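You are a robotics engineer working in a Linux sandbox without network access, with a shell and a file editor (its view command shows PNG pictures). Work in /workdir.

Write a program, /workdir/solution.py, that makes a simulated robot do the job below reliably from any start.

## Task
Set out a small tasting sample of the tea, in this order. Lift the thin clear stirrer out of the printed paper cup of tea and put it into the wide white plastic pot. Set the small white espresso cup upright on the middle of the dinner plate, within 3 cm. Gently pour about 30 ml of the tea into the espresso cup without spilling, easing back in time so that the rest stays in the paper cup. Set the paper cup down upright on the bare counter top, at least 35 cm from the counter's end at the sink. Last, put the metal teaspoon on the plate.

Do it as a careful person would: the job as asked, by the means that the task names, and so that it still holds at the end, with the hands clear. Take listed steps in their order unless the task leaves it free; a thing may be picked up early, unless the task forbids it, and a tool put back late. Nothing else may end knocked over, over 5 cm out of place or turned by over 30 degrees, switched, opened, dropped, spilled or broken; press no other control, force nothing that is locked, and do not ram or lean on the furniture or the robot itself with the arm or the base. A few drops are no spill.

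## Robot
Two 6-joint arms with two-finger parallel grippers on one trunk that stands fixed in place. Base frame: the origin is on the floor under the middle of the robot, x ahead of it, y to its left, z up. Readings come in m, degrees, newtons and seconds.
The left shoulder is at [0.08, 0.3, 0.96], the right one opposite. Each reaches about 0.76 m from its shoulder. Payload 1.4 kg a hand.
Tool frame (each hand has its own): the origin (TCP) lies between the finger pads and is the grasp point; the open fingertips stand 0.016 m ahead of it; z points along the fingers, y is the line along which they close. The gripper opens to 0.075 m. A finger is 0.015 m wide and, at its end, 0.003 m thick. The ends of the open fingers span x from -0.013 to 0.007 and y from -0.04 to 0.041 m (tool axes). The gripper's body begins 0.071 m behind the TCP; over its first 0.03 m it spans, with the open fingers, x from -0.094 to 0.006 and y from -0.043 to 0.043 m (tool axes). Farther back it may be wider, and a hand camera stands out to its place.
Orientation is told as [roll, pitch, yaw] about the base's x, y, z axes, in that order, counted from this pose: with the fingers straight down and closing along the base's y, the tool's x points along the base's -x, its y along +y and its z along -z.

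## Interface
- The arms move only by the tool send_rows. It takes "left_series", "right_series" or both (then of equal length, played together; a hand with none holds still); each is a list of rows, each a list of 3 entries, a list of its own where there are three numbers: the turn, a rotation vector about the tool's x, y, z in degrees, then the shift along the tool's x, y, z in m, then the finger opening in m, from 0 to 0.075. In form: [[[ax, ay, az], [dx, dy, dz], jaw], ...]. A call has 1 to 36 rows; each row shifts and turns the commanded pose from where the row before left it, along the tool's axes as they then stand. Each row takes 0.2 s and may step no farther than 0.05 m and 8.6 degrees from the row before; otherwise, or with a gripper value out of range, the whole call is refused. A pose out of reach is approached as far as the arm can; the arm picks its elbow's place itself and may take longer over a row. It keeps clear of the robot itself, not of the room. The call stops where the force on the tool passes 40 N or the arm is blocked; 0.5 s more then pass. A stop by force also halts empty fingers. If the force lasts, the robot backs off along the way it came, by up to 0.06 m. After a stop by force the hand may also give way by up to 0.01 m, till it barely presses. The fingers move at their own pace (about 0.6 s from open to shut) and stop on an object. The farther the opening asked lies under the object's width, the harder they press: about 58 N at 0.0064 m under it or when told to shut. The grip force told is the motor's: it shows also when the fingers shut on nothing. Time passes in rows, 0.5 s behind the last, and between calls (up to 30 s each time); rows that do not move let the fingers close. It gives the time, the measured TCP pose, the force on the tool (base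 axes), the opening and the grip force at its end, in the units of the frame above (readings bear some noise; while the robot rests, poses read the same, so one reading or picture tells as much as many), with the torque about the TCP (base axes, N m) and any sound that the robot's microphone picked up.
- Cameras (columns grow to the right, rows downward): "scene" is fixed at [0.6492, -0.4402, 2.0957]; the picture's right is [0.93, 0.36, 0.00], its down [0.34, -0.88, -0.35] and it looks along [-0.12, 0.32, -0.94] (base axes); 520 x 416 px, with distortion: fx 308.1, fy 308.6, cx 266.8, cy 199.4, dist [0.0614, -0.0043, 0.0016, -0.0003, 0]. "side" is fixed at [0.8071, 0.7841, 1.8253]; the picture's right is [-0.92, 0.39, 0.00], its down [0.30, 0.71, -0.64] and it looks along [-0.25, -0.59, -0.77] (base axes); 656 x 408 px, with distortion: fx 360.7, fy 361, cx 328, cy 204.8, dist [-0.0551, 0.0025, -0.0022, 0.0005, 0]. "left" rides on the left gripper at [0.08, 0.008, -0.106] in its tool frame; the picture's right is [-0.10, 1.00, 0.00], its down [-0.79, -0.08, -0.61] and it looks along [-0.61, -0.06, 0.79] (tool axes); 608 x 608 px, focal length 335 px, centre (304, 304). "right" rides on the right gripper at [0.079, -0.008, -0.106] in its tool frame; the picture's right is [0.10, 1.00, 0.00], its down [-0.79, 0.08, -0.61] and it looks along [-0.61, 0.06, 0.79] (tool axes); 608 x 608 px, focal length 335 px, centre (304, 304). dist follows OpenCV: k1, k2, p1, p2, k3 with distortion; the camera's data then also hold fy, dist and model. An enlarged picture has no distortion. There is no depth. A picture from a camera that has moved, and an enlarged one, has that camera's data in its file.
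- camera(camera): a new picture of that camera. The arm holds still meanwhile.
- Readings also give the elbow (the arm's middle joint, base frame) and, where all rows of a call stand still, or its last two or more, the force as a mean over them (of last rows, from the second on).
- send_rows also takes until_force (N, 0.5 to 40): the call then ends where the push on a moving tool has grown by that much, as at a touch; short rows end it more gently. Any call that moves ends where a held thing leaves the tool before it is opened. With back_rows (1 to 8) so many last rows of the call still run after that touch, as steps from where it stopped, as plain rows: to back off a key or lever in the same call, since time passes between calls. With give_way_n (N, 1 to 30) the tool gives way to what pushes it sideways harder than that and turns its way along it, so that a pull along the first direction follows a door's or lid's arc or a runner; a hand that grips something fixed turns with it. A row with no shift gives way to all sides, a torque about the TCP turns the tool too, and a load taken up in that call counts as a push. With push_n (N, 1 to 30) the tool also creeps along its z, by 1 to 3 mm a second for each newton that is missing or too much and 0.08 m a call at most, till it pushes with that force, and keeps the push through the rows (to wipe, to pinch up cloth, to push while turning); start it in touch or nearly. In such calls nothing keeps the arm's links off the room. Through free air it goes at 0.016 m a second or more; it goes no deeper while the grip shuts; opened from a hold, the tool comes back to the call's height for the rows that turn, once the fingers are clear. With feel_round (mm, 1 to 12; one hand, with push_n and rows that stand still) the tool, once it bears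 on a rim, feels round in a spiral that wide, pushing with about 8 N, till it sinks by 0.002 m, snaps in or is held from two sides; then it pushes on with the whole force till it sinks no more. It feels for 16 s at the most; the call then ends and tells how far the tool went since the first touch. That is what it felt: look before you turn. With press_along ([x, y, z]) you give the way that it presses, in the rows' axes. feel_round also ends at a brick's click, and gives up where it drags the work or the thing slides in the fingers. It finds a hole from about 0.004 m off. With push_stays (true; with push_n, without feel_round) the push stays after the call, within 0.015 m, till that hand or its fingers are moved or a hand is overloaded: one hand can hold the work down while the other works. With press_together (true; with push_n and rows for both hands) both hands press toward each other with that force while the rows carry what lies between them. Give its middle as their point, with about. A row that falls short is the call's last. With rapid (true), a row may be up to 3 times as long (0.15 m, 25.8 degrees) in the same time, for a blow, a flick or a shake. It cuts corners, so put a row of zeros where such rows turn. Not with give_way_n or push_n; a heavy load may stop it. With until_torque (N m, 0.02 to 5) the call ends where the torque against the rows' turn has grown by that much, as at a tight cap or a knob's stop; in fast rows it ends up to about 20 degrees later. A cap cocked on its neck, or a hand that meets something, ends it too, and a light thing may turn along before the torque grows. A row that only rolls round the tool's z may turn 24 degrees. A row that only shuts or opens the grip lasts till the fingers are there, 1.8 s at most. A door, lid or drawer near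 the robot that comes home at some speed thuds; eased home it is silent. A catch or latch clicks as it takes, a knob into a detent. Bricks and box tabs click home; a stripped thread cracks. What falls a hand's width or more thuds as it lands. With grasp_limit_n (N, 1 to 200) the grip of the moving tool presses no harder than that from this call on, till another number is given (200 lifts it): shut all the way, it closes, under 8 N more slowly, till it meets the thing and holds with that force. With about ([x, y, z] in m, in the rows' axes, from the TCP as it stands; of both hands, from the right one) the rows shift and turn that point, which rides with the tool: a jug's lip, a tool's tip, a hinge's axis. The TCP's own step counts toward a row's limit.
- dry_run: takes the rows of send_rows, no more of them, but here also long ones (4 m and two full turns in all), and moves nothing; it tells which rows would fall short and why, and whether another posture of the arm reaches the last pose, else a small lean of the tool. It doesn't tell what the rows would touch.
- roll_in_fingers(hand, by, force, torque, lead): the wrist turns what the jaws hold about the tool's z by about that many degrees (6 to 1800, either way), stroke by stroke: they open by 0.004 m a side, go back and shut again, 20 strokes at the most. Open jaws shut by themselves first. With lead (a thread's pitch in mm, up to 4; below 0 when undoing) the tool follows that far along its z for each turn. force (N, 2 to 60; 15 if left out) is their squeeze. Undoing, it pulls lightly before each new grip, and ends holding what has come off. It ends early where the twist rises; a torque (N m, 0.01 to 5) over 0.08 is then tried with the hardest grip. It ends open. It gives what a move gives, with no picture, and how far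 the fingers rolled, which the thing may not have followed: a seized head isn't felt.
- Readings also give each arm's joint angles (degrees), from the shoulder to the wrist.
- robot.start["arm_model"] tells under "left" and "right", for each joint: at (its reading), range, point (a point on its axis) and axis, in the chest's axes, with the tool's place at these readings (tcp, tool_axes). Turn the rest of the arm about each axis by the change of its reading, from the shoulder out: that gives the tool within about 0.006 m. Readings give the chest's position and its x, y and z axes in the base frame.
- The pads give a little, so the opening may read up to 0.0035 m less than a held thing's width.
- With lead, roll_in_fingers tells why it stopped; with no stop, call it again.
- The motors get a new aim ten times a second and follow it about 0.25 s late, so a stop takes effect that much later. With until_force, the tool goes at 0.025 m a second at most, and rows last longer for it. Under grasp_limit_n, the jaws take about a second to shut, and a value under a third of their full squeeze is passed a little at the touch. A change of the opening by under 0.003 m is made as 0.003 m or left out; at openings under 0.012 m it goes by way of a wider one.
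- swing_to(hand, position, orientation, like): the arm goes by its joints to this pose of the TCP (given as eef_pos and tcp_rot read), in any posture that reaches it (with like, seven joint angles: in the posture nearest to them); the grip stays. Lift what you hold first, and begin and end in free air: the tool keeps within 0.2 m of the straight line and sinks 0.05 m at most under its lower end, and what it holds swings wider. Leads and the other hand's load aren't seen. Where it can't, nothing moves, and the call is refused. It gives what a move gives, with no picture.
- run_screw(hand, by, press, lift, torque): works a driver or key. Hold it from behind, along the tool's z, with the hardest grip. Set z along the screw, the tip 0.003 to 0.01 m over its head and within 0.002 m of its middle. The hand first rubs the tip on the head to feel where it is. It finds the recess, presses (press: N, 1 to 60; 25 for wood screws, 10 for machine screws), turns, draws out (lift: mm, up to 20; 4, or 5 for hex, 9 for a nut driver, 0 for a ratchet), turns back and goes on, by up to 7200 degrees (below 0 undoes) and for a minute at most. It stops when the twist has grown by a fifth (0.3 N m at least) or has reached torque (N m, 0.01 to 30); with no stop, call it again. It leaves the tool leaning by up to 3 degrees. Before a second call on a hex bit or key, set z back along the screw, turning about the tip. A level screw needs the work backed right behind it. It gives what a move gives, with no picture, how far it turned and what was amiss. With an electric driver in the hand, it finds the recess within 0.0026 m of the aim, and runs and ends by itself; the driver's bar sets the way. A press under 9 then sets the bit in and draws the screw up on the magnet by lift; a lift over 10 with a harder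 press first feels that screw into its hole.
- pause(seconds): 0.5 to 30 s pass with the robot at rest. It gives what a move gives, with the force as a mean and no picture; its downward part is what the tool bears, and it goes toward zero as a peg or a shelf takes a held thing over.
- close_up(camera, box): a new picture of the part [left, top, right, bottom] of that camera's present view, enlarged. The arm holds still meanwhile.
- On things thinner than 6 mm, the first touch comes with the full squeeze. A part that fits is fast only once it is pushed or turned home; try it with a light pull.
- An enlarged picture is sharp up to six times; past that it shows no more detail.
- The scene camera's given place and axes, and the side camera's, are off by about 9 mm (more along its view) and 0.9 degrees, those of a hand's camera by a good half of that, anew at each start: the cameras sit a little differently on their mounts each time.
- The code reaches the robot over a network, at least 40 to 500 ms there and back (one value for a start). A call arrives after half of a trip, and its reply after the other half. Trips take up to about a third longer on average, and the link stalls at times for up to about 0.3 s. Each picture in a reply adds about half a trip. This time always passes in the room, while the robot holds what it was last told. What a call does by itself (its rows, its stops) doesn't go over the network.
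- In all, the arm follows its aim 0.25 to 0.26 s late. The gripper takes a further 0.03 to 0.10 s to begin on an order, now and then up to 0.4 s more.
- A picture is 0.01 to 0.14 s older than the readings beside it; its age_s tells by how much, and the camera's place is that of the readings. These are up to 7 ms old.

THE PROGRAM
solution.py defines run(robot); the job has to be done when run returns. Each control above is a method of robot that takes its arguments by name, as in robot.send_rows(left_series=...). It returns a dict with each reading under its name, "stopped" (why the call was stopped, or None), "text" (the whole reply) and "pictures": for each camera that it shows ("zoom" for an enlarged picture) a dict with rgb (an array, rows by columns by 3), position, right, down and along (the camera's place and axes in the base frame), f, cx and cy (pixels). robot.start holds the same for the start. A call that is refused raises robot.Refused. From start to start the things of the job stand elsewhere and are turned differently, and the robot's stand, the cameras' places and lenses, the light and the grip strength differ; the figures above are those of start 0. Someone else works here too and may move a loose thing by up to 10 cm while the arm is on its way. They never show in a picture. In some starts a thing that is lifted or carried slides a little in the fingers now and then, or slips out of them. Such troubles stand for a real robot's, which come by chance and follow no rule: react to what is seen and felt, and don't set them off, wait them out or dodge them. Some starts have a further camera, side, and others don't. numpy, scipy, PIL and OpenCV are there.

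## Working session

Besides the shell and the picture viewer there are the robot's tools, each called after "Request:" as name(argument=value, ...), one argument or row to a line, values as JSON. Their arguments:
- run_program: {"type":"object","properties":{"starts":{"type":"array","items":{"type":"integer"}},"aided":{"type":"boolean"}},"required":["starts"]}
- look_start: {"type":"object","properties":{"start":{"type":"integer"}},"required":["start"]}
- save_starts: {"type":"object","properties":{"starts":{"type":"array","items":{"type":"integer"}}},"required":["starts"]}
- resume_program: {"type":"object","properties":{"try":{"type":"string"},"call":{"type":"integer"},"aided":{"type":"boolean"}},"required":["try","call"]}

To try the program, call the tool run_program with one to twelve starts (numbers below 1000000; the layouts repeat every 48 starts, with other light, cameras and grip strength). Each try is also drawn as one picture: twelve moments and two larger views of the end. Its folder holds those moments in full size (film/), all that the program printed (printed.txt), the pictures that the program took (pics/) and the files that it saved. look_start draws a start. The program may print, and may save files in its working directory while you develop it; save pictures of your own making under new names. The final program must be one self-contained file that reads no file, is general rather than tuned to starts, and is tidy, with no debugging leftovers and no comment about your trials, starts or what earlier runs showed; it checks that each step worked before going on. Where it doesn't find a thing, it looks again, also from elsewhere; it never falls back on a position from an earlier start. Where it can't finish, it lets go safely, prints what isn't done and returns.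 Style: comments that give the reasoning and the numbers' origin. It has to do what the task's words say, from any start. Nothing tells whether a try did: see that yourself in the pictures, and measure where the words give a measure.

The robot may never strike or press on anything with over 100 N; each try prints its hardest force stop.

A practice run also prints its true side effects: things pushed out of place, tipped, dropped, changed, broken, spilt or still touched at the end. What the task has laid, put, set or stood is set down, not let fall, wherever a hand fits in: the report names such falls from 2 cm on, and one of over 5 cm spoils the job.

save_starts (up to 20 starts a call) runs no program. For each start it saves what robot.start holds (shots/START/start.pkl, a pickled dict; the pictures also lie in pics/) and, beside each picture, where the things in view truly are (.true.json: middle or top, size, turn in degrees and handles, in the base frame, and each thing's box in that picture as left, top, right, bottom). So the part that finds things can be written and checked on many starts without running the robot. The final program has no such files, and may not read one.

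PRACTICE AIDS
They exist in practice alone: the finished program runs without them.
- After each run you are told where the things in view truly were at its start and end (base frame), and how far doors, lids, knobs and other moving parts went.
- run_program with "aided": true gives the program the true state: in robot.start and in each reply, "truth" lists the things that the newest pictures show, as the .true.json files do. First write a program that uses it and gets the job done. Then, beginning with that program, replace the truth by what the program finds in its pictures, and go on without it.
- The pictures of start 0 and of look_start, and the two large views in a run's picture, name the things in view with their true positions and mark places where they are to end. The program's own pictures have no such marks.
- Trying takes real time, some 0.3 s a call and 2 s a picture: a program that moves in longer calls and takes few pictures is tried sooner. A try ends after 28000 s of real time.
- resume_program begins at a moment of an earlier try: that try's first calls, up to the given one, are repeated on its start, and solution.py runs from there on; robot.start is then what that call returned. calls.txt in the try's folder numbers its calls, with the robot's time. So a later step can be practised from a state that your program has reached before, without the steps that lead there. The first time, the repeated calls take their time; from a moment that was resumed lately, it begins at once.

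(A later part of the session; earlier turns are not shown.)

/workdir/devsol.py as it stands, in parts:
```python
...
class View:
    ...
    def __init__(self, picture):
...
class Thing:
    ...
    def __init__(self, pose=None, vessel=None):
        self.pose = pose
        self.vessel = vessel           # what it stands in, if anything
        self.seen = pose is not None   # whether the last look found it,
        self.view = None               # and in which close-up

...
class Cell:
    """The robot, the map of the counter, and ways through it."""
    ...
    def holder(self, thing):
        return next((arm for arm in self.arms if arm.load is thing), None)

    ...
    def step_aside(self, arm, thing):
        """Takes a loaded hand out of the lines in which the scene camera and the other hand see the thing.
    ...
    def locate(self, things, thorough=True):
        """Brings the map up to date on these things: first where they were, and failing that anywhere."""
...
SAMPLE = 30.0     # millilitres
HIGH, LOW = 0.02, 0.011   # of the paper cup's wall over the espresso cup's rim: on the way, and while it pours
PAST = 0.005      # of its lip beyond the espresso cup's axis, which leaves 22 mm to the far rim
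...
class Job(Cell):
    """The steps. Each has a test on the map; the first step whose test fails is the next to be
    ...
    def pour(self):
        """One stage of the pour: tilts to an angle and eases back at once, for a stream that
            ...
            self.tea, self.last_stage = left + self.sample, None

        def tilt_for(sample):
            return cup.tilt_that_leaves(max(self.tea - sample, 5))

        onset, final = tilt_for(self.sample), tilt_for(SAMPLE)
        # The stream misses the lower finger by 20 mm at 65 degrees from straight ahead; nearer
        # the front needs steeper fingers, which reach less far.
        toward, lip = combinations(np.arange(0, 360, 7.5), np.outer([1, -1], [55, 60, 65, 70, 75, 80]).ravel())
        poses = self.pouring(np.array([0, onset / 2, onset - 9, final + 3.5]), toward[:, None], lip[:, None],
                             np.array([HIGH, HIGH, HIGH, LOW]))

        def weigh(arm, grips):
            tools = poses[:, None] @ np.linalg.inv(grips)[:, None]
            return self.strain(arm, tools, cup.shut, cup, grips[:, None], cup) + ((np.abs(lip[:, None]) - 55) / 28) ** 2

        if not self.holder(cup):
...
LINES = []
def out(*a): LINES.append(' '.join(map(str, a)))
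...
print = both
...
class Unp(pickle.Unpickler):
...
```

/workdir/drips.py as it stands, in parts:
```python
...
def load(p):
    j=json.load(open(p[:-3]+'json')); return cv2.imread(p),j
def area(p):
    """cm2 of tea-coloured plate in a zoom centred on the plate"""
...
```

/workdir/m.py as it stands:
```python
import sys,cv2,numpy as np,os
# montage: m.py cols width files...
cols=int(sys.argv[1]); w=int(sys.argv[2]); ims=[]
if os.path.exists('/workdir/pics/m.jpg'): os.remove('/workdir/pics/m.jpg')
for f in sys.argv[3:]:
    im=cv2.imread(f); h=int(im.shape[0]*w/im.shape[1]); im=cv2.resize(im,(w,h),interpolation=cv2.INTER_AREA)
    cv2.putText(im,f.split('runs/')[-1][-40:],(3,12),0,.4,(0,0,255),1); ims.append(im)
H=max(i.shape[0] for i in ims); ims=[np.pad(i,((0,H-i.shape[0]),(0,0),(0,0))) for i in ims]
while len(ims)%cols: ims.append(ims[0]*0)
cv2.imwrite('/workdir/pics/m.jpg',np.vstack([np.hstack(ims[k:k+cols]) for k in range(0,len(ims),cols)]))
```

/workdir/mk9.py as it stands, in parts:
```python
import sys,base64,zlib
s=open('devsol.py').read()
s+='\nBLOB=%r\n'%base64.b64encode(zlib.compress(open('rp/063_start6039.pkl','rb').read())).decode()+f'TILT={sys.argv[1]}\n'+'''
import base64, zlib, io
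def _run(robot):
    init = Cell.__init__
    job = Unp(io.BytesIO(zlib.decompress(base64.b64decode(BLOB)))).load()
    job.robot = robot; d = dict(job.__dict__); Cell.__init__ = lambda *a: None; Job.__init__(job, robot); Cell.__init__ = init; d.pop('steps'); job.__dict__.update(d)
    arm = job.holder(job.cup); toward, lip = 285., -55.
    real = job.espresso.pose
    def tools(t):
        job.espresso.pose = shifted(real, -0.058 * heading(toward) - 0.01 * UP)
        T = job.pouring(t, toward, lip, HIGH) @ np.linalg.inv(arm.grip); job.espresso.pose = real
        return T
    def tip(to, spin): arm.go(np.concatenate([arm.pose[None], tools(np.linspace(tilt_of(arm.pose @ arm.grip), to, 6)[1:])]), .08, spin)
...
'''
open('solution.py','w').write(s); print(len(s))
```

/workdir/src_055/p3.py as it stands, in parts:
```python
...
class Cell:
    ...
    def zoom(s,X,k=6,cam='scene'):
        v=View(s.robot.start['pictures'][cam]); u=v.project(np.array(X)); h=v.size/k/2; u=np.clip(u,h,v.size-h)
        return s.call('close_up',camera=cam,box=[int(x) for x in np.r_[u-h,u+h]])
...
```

```bash
cd /workdir && cat > mk10.py <<'E'
import sys,base64,zlib
s=open('devsol.py').read(); variant=sys.argv[1]
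if 'pos' in variant:
    a="np.outer([1, -1], [55, 60, 65, 70, 75, 80])"; assert a in s; s=s.replace(a,"np.outer([1], [55, 60, 65, 70, 75, 80])")
if 'low' in variant:
    a="HIGH, LOW = 0.02, 0.011"; assert a in s; s=s.replace(a,"HIGH, LOW = 0.02, 0.007")
s+='\nBLOB=%r\n'%base64.b64encode(zlib.compress(open('rp/063_start6039.pkl','rb').read())).decode()+f'VARIANT={variant!r}\n'+'''
import base64, zlib, io
def _run(robot):
    init = Cell.__init__
    job = Unp(io.BytesIO(zlib.decompress(base64.b64decode(BLOB)))).load()
    job.robot = robot; d = dict(job.__dict__); Cell.__init__ = lambda *a: None; Job.__init__(job, robot); Cell.__init__ = init; d.pop('steps'); job.__dict__.update(d)
    job.pour(); arm = job.holder(job.cup)
    job.step_aside(arm, job.plate); job.locate([job.plate], thorough=False)
    k = [i for i, l in enumerate(LINES) if ' tilt [' in l][-1]
    print(VARIANT, [l for l in LINES if ' pour [' in l][-1], LINES[k - 2][:50], LINES[k - 1][:50], LINES[k])
'''
open('solution.py','w').write(s)
E
cat > ar.py <<'E'
import sys; sys.argv=['x']
exec(open('/workdir/drips.py').read())
d=sorted(glob.glob('runs/*_start6039'))[-1]; p=sorted(glob.glob(d+'/pics/*zoom.png'))[-1]; print(d,'area %.1f'%area(p))
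E
python mk10.py base
```

```text
(no output)
```

Request:
resume_program(
  try="063_start6039",
  call=118,
)

```text
start 6039: the program ran to its end; ended at 161 s after 10 calls; force stops 0; side effects: paper cup is still touched; picture: runs/068_start6039/film.png
truly, at the start (base frame, m): drink stirrer middle [0.559, -0.505, 0.907], turned -92.0 degrees; deli pot middle [0.512, -0.626, 0.881], turned 67.0 degrees; espresso cup middle [0.439, -0.245, 0.878], turned 175.0 degrees; dinner plate middle [0.683, -0.2, 0.862], turned 137.0 degrees; paper cup middle [0.55, -0.498, 0.894], turned -90.0 degrees; cooled counter top top [0.71, 0.55, 0.85], turned -90.0 degrees; teaspoon middle [0.35, -0.593, 0.857], turned -125.0 degrees; ham pack middle [0.43, 0.15, 0.855], turned -90.0 degrees; cooled counter defrost button middle [0.322, -0.541, 0.678], slid to -0.0 (shut 0.0, open 0.004); cooled counter standby button middle [0.322, -0.541, 0.663], slid to -0.0 (shut 0.0, open 0.004); mince portion middle [0.66, 0.27, 0.889], turned 56.0 degrees; mince portion middle [0.66, 0.37, 0.889], turned 67.0 degrees; mince portion middle [0.66, 0.47, 0.889], turned -174.0 degrees; prep board middle [0.71, 0.37, 0.859], turned -88.0 degrees; mince portion middle [0.76, 0.37, 0.889], turned -101.0 degrees; mince portion middle [0.76, 0.47, 0.889], turned 175.0 degrees
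truly, at the end (base frame, m): drink stirrer middle [0.574, -0.614, 0.891], turned -2.0 degrees; deli pot middle [0.577, -0.6, 0.881], turned 68.0 degrees; espresso cup middle [0.676, -0.199, 0.883], turned -177.0 degrees; dinner plate middle [0.683, -0.2, 0.862], turned 137.0 degrees; paper cup middle [0.492, 0.097, 0.947], turned -63.0 degrees; cooled counter top top [0.71, 0.55, 0.85], turned -90.0 degrees; teaspoon middle [0.35, -0.593, 0.857], turned -125.0 degrees; ham pack middle [0.43, 0.15, 0.855], turned -90.0 degrees; mince portion middle [0.66, 0.27, 0.889], turned 56.0 degrees; mince portion middle [0.66, 0.37, 0.889], turned 67.0 degrees; burger press ram middle [0.79, 0.01, 1.058], slid to -0.0 (shut 0.0, open 0.097); prep board middle [0.71, 0.37, 0.859], turned -88.0 degrees; mince portion middle [0.76, 0.37, 0.889], turned -101.0 degrees; mince portion middle [0.66, 0.47, 0.889], turned -174.0 degrees
truly, parts that move: cooled counter defrost button slides from 0 (shut) to 4 (open) mm: -0 at the start, -0 to -0 on the way, -0 at the end; cooled counter standby button slides from 0 (shut) to 4 (open) mm: -0 at the start, -0 to -0 on the way, -0 at the end; burger press ram slides from 0 (shut) to 97 (open) mm: -0 at the start, -0 to -0 on the way, -0 at the end; burger press lever turns from 0 (shut) to 92 (open) degrees: -0 at the start, -0 to -0 on the way, -0 at the end
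base   -1 pour [ 70.12  57.6   65.72 285.   -55.     0.47  33.64 635.92   2.95] 4 t=149.5 r 5 [ 0.6747 -0.1532  0.9504] [46.7, -19 5 t=151.7 r 8 [ 0.6772 -0.1575  0.9543] [51.2, -9.   5 tilt [16.5   2.2  64.18 64.11]
```

```bash
cd /workdir && cp final_060.py solution.py; python ar.py
```

```text
runs/068_start6039 area 0.1
```

```bash
cd /workdir && cmp final_060.py solution.py && echo same && wc -l solution.py && python -c "import ast;ast.parse(open('solution.py').read());print('ok')" && grep -nE "open\(|np\.save|imwrite|truth|pickle|json" solution.py | head
```

```text
same
2042 solution.py
ok
```

```bash
cd /workdir && ls && ls tries 2>/dev/null | tail -20; cat mk10.py; cat ar.py
```

```text
a.txt
ar.py
b.txt
build.py
bundle.py
c1.txt
ctx.py
devsol.py
drips.py
drips2.py
drips3.py
dry.py
dry1.txt
dry2.txt
dryA.txt
dryB.txt
dryB_old.txt
ed.py
em.py
em2.py
ends.py
esp.pkl
ex.py
f5.py
fake.py
final_046.py
final_050.py
final_053.py
final_055.py
final_060.py
fl.py
fl2.py
fl3.py
fl4.py
fl5.py
fmt.py
g1.py
g2.py
g3.py
g4.py
g5.py
g6.py
g7.py
g8.py
g9.py
grips.pkl
grips_new.pkl
grips_new2.pkl
grips_old.pkl
lg.py
lipos.py
lipz.py
lv.py
m.py
mk10.py
mk5.py
mk7.py
mk8.py
mk9.py
mkstate.py
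old_vision.py
pics
pl.py
plates.py
rec.pkl
replay.py
rows.npy
rp
runs
shots
solution.py
spoons.pkl
src
src_055
src_bak_021
src_bak_022
src_bak_026
src_bak_033
src_bak_044
src_bak_049
src_bak_050
src_bak_053
src_v11
st.py
start0
t.py
t2.py
tmp349
tools.py
ts.py
vessels.pkl
w1.py
w2.py
w3.py
w4.py
w5.py
w6.py
white.pkl
import sys,base64,zlib
s=open('devsol.py').read(); variant=sys.argv[1]
if 'pos' in variant:
    a="np.outer([1, -1], [55, 60, 65, 70, 75, 80])"; assert a in s; s=s.replace(a,"np.outer([1], [55, 60, 65, 70, 75, 80])")
if 'low' in variant:
    a="HIGH, LOW = 0.02, 0.011"; assert a in s; s=s.replace(a,"HIGH, LOW = 0.02, 0.007")
s+='\nBLOB=%r\n'%base64.b64encode(zlib.compress(open('rp/063_start6039.pkl','rb').read())).decode()+f'VARIANT={variant!r}\n'+'''
import base64, zlib, io
def _run(robot):
    init = Cell.__init__
    job = Unp(io.BytesIO(zlib.decompress(base64.b64decode(BLOB)))).load()
    job.robot = robot; d = dict(job.__dict__); Cell.__init__ = lambda *a: None; Job.__init__(job, robot); Cell.__init__ = init; d.pop('steps'); job.__dict__.update(d)
    job.pour(); arm = job.holder(job.cup)
    job.step_aside(arm, job.plate); job.locate([job.plate], thorough=False)
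    k = [i for i, l in enumerate(LINES) if ' tilt [' in l][-1]
    print(VARIANT, [l for l in LINES if ' pour [' in l][-1], LINES[k - 2][:50], LINES[k - 1][:50], LINES[k])
'''
open('solution.py','w').write(s)
import sys; sys.argv=['x']
exec(open('/workdir/drips.py').read())
d=sorted(glob.glob('runs/*_start6039'))[-1]; p=sorted(glob.glob(d+'/pics/*zoom.png'))[-1]; print(d,'area %.1f'%area(p))
```

```bash
cd /workdir && grep -n "def " solution.py | sed -n 1,200p | awk -F: '{printf "%s:%s\n",$1,$2}' | tail -70
```

```text
1238:    def fine_chart(self, low, high, pixel=0.0011)
1249:    def gauge(self, plate, guess)
1267:    def __init__(self, robot)
1277:    def call(self, control, **arguments)
1283:    def holder(self, thing)
1286:    def nearest_arm(self, thing)
1289:    def standing(self)
1293:    def landmarks(self)
1298:    def in_the_way(self, arm)
1303:    def gap(self, arm, balls, skip=None)
1319:    def strain(self, arm, tools, opening, skip=None, grips=None, load=None)
1334:    def access(self, arm, thing, tools, opening, rise, glide=0.0)
1340:    def placing(self, thing, poses, costs, rise)
1342:        def weigh(arm, grips)
1348:    def best_grasp(self, thing, weigh, rise)
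1362:    def bare_spots(self, room)
1371:    def stopovers(self, thing, weigh, rise)
1388:    def travel(self, arm, goal)
1412:    def vantage(self, arm, tool, back, up)
1419:    def rest(self, arm)
1428:    def step_aside(self, arm, thing)
1445:    def may_stand(self, thing, place)
1455:    def confirm(self, thing, guesses, least, close_up)
1474:    def found_in(self, chart, thing, close_up)
1480:    def search(self, thing)
1482:        def found_in(chart)
1493:    def search_by_hand(self, thing)
1512:    def locate(self, things, thorough=True)
1522:    def lookout(self, arm, place, lowest)
1542:    def peer_at(self, place, lowest)
1551:    def look_into(self, vessel)
1564:    def calibrate(self, arm)
1592:    def __init__(self, robot)
1606:    def on_plate(self, thing, within)
1610:    def off_centre(self, poses)
1615:    def espresso_is_set(self)
1618:    def cup_is_away(self)
1622:    def undone(self)
1625:    def work(self)
1636:    def attempt(self, name, action)
1647:    def insist(self, name, action)
1653:    def stand_clear(self)
1658:    def first_survey(self)
1667:    def survey(self)
1690:    def contents(self, vessel)
1699:    def find_stirrer(self)
1705:    def stirrer_in(self, looks)
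1715:    def stirrer_on_counter(self)
1724:    def need(*things)
1729:    def aim(self, arm, *things)
1746:    def take(self, thing, arm, grasp, grip, rise)
1783:    def put(self, arm, poses, costs, rise, *landmarks)
1787:        def best_tool()
1813:    def release(self, arm)
1821:    def recover(self)
1832:    def park_load(self, keep=None)
1844:    def move(self, thing, poses, costs, *landmarks)
1866:    def stirrer_poses(self)
1873:    def move_stirrer(self)
1883:    def move_espresso(self)
1893:    def pouring(self, tilt, toward, lip, clearance)
1910:    def pour(self)
1929:        def tilt_for(sample)
1939:        def weigh(arm, grips)
1955:        def tools(tilts, clearance)
1958:        def tip(to, clearance, spin)
1962:        def take_aim()
1992:    def cup_poses(self, arm)
2004:    def move_cup(self)
2008:            def weigh(arm, grips)
```

```bash
cd /workdir && s=$(grep -n "def pour" solution.py | head -1 | cut -d: -f1); sed -n "${s},$((s+260))p" solution.py
```

```text
    def pouring(self, tilt, toward, lip, clearance):
        """The paper cup's pose when tilted that way, over the point of its rim that lies `lip` degrees from its x.

        A full stream flies 15 mm ahead, but a thin one clings to the wall and leaves it slanting
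        backward. So from 45 degrees on the lip is a little past the espresso cup's axis, and just so
        high that the wall clears the near rim. Upright, the cup waits 54 mm short of that axis at
        travelling height, where the two cups are clear of each other.
        """
        cup, tilt = self.cup, np.asarray(tilt, float)
        taper = np.degrees(np.arctan2(*(cup.profile[1] - cup.profile[0])))
        drop = (self.espresso.radius + PAST) / np.tan(np.radians(np.maximum(tilt, 45) + taper))
        low, waiting = self.espresso.height + clearance + drop, np.clip(1 - tilt / 45, 0, 1)
        height, past = low + waiting * (RISE + cup.height - self.plate.floor - low), PAST - (PAST + 0.054) * waiting
        axes = about(2, toward) @ about(1, tilt) @ about(2, -lip)
        spout = self.espresso.place + height[..., None] * UP + past[..., None] * heading(toward)
        return rigid(axes, spout - (axes @ (cup.radius * heading(lip) + cup.height * UP)[..., None])[..., 0])

    def pour(self):
        """One stage of the pour: tilts to an angle and eases back at once, for a stream that
        is left to die down runs along the wall and drips off the paper cup's foot.

        A degree is worth 4 ml, and the tilt may be told up to 2 degrees wrong. So the first stage aims
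        short, the survey reads what it gave, and the next goes on from the angle that gave it.
        """
        cup = self.cup
        self.need(self.plate, self.espresso, cup)
        self.park_load(keep=cup)
        if not self.holder(cup):
            left = self.contents(cup)
            if not left:
                raise Trouble("no tea shows in the paper cup")
            if self.tea and self.tea - left - self.sample > 10:   # three times what the readings may differ by
                self.missing = self.tea - left - self.sample      # spilt or misread; either way no more is poured
                return
            self.tea, self.last_stage = left + self.sample, None

        def tilt_for(sample):
            return cup.tilt_that_leaves(max(self.tea - sample, 5))

        onset, final = tilt_for(self.sample), tilt_for(SAMPLE)
        # The stream misses the lower finger by 20 mm at 65 degrees from straight ahead; nearer
        # the front needs steeper fingers, which reach less far.
        toward, lip = combinations(np.arange(0, 360, 7.5), np.outer([1, -1], [55, 60, 65, 70, 75, 80]).ravel())
        poses = self.pouring(np.array([0, onset / 2, onset - 9, final + 3.5]), toward[:, None], lip[:, None],
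                             np.array([HIGH, HIGH, HIGH, LOW]))

        def weigh(arm, grips):
            tools = poses[:, None] @ np.linalg.inv(grips)[:, None]
            return self.strain(arm, tools, cup.shut, cup, grips[:, None], cup) + ((np.abs(lip[:, None]) - 55) / 28) ** 2

        if not self.holder(cup):
            _, *plan = self.best_grasp(cup, weigh, RISE)
            self.take(cup, *plan, RISE)
        arm = self.holder(cup)
        cost = weigh(arm, arm.grip[None])[:, 0]
        if not np.isfinite(cost).any():
            self.park_load()
            raise Trouble("the paper cup cannot be tilted as it is held")
        if self.last_stage and not np.isfinite(cost[self.last_stage.way]):
            self.last_stage = None
        way = self.last_stage.way if self.last_stage else cost.argmin()

        def tools(tilts, clearance):
            return self.pouring(tilts, toward[way], lip[way], clearance) @ np.linalg.inv(arm.grip)

        def tip(to, clearance, spin):
            tilts = np.linspace(tilt_of(arm.pose @ arm.grip), to, 6)[1:]
            arm.go(np.concatenate([arm.pose[None], tools(tilts, clearance)]), 0.08, spin, keep_lag=clearance == LOW)

        def take_aim():
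            self.aim(arm, self.plate, self.espresso)
            if arm.in_doubt:
                raise Trouble("the paper cup does not show clearly in the fingers")

        self.travel(arm, tools(0, HIGH))
        take_aim()
        try:
            tip(onset - 9, HIGH, 14)
            take_aim()
            tip(onset - 5, LOW, 8)
            # In so brief a tilt the flow trails it by about 2.2 degrees. With 55 % of the
            # sample as the aim, 3 degrees too many still leave it short.
            error, wanted = 2.2, self.sample + 0.55 * (SAMPLE - self.sample)
            if self.last_stage:
                # What the last stage's deepest tilt truly gave tells how far off the tilts are.
                error = tilt_of(arm.from_readings(self.last_stage.reading) @ self.last_stage.grip) - onset
                if error > 7.5:   # 20 ml short, which no error of the tilt explains
                    arm.in_doubt = True
                    raise Trouble("the tea does not arrive as it should")
                if self.sample > 3:         # with no flow yet, the error may be larger still
                    wanted = SAMPLE - 1.5   # passing the last angle once more yields that much on top
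            self.unread = True
            tip(tilt_for(wanted) + error, LOW, 10)
            self.last_stage = Stage(way, arm.reading(), arm.grip)
        finally:
            if arm.holding():
                tip(min(tilt_of(arm.pose @ arm.grip), onset - 10), HIGH - 0.005, 20)
                tip(0, HIGH, 18)

    def cup_poses(self, arm):
        """On bare counter with its whole rim 40 cm from the end, out of the way of the spoon's trip."""
        spots, crowded = self.bare_spots(0.045)
        far = spots[:, 1] - self.cup.radius > self.end + 0.39
        spots, costs = spots[far], crowded[far] + np.linalg.norm(spots[far] - arm.pose[:3, 3], axis=1)
        lane = self.plate.place - np.arange(0.1, 0.35, 0.05)[:, None] * heading(arm.azimuth_of(self.plate.place))
        lane = np.vstack([lane] + [self.spoon.place] * self.spoon.seen)
        costs += 8 * np.maximum(0.16 - np.linalg.norm(spots[:, None] - lane, axis=-1).min(1), 0)
        k, aside = combinations(np.arange(len(spots)), [-25, 0, 25])
        k = k.astype(int)
        return rigid(about(2, arm.azimuth_of(spots[k]) + aside), spots[k]), costs[k]

    def move_cup(self):
        self.need(self.cup)
        self.park_load(keep=self.cup)
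        if not self.holder(self.cup):
            def weigh(arm, grips):
                return self.placing(self.cup, *self.cup_poses(arm), RISE)(arm, grips)

            self.take(self.cup, *self.best_grasp(self.cup, weigh, RISE)[1:], RISE)
        self.park_load()

    def move_spoon(self):
        """Beside the espresso cup, wholly inside the plate's edge, with its ends on the slope of the border."""
        angle, beside, along = combinations(np.arange(0, 360, 7.5), [-0.07, -0.062, -0.055, 0.055, 0.062, 0.07],
                                            [-0.028, -0.014, 0, 0.014, 0.028])
        poses = rigid(about(2, angle), self.plate.place) @ rigid(place=np.c_[along, beside, 0 * angle])
        hulls = carry(poses, self.spoon.hull)
        poses = shifted(poses, (self.plate.surface(hulls) - hulls[..., 2]).max(1)[:, None] * UP)
        out = np.linalg.norm((hulls - self.plate.place)[..., :2], axis=-1).max(1)
        posts = np.array(self.espresso.posts())
        gap = (np.linalg.norm(hulls[:, :, None, :2] - posts[:, :2], axis=-1) - posts[:, 2]).min((1, 2))
        fits = (gap > 0.008) & (out < self.plate.radius - 0.005)
        costs = np.exp(-gap / 0.008) + 15 * (out - 0.09)
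        self.move(self.spoon, poses[fits], costs[fits], self.plate, self.espresso)


def run(robot):
    job = Job(robot)
    try:
        job.work()
    except Trouble as trouble:
        print(f"Giving up: {trouble}.")
        for wind_up in (job.recover, job.park_load, job.stand_clear):
            job.attempt("let go safely", wind_up)
    for name, _ in job.undone():
        print(f"Not done: {name}.")
    if job.missing:
        print(f"Not done: pour the sample. It reads {job.sample:.0f} ml, and {job.missing:.0f} ml may have been spilt.")
    elif not job.undone():
        print(f"All done; the sample reads {job.sample:.0f} ml.")
```

```bash
cd /workdir && ls runs | tail -32 && ls runs/$(ls runs | tail -1) && grep -il "spil" runs/06[0-9]_*/*.txt | head -20
```

```text
062_start52399
062_start53577
062_start63947
062_start65569
062_start93006
063_start20513
063_start352
063_start6039
064_start13237
064_start136403
064_start236709
064_start279400
064_start31312
064_start316635
064_start427363
064_start640141
064_start660265
064_start753696
064_start927594
066_start6039
067_start105207
067_start130342
067_start170633
067_start201178
067_start321524
067_start324882
067_start43520
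067_start638580
067_start696938
067_start76749
067_start848078
068_start6039
calls.txt
dbg_001_grip_paper.jpg
dbg_001_sight_dinner.jpg
dbg_003_grip_paper.jpg
dbg_003_sight_dinner.jpg
dbg_009_examine_dinner.jpg
film
film.png
leads.pkl
log.pkl
pics
printed.txt
solution.py
trace.txt
```

```bash
cd /workdir && cat drips2.py; cat plates.py; cat ends.py | head -40; ls runs | sed 's/.*start//' | sort -n | uniq | tr '\n' ' '
```

```text
import sys
pats=sys.argv[1:]; sys.argv=['x']
exec(open('/workdir/drips.py').read())
rows=[]
for d in sorted(sum([glob.glob('runs/'+g) for g in pats],[])):
    if not os.path.exists(d+'/calls.txt'): continue
    pics=sorted(glob.glob(d+'/pics/*.png')); names=[os.path.basename(p)[4:-4] for p in pics]
    st=[pics[i+1] for i in range(2,len(pics)-3) if names[i-1] in('left','right') and names[i:i+2]==['zoom','zoom'] and names[i+2] in('left','right')]
    calls=[l.split() for l in open(d+'/calls.txt') if l[0].isdigit()]
    if not st: continue
    lat=np.mean([float(b[1])-float(a[1]) for a,b in zip(calls,calls[1:]) if a[3]==b[3]=='close_up' and float(b[1])-float(a[1])<1.2])
    A=[area(s) for s in st[:3]]
    rows.append((max([a or 0 for a in A]),d[5:],lat,A,int(d.split('start')[1])%48))
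for m,d,lat,A,lay in sorted(rows,reverse=True)[:22]: print(d.ljust(18),'layout',lay,'lat %.2f'%lat,[None if a is None else round(float(a),1) for a in A])
L=np.array([r[2] for r in rows]); M=np.array([r[0] for r in rows]); print(len(rows))
for lo,hi in[(0,.2),(.2,.3),(.3,.45),(.45,1.2)]:
    k=(L>=lo)&(L<hi); print(lo,hi,k.sum(),'mean %.2f'%M[k].mean(),'>0.5:',(M[k]>.5).sum())
import sys,glob,json,subprocess,numpy as np,cv2
# the last close-up of each run that is filled by the plate (most blue line pixels, centred)
fs=[]
for d in sorted(glob.glob('runs/'+sys.argv[1]+'/')):
    best=None
    for f in sorted(glob.glob(d+'pics/*_zoom.png'))[::-1][:25]:
        im=cv2.imread(f).astype(int); b=(im[...,0]>im[...,2]+22)&(im[...,1]>im[...,2]+8)
        if b.sum()<1200: continue
        ys,xs=np.nonzero(b); h,w=b.shape
        if abs(xs.mean()-w/2)<45 and abs(ys.mean()-h/2)<45 and xs.std()>75: best=f; break
    fs.append(best or d+'film.png')
subprocess.run(['python','m.py','4','450']+fs)
"""last close-ups (plate, pot) of final-build runs"""
import sys,glob,subprocess
k=int(sys.argv[1]); files=[]
for pat in sys.argv[2:]:
    for r in sorted(glob.glob('runs/'+pat)):
        z=sorted(glob.glob(r+'/pics/*_zoom.png'))
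        files.append(z[k])
subprocess.run(['python','m.py','4','400']+files)
0 1 3 4 5 6 7 8 9 10 11 12 13 14 15 16 17 18 19 20 21 22 23 24 25 26 27 28 29 30 31 32 33 34 35 36 37 38 39 40 41 42 43 49 100 101 103 105 108 115 118 119 121 122 123 126 127 129 140 141 143 144 148 163 167 173 179 184 186 187 188 189 191 192 196 211 215 221 227 232 234 235 236 240 244 247 250 259 260 261 262 263 264 265 266 267 268 269 270 271 288 291 292 295 300 307 316 320 324 326 328 329 337 341 342 344 345 347 349 350 351 352 353 354 397 445 4121 6039 6439 8762 10357 13237 14844 19204 19772 20513 22786 23394 23696 24076 26213 31312 33215 33335 34779 36867 38751 39931 41912 43520 47592 47973 48177 52399 53577 54845 59136 63947 65569 67027 74944 76749 76909 81635 81638 83418 88777 90669 91188 91542 92132 93006 95110 105207 130342 136403 170633 173248 201178 236709 279400 316635 321524 324882 427363 483452 638580 640141 660265 661913 696938 753696 848078 927594 
```

```bash
cd /workdir && python - <<'E'
import random,glob
used={int(d.split('start')[1]) for d in glob.glob('runs/*_start*')}
r=random.SystemRandom(); out=[]
while len(out)<12:
    s=r.randrange(1000,1000000)
    if s in used or s%48 in (2,46) or s%48 in [o%48 for o in out]: continue
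    out.append(s)
print(out,[o%48 for o in out])
E
cmp final_060.py solution.py && echo same
```

```text
[314815, 894151, 288069, 373504, 439068, 181761, 528762, 963670, 105090, 815291, 175829, 557131] [31, 7, 21, 16, 12, 33, 42, 22, 18, 11, 5, 43]
same
```

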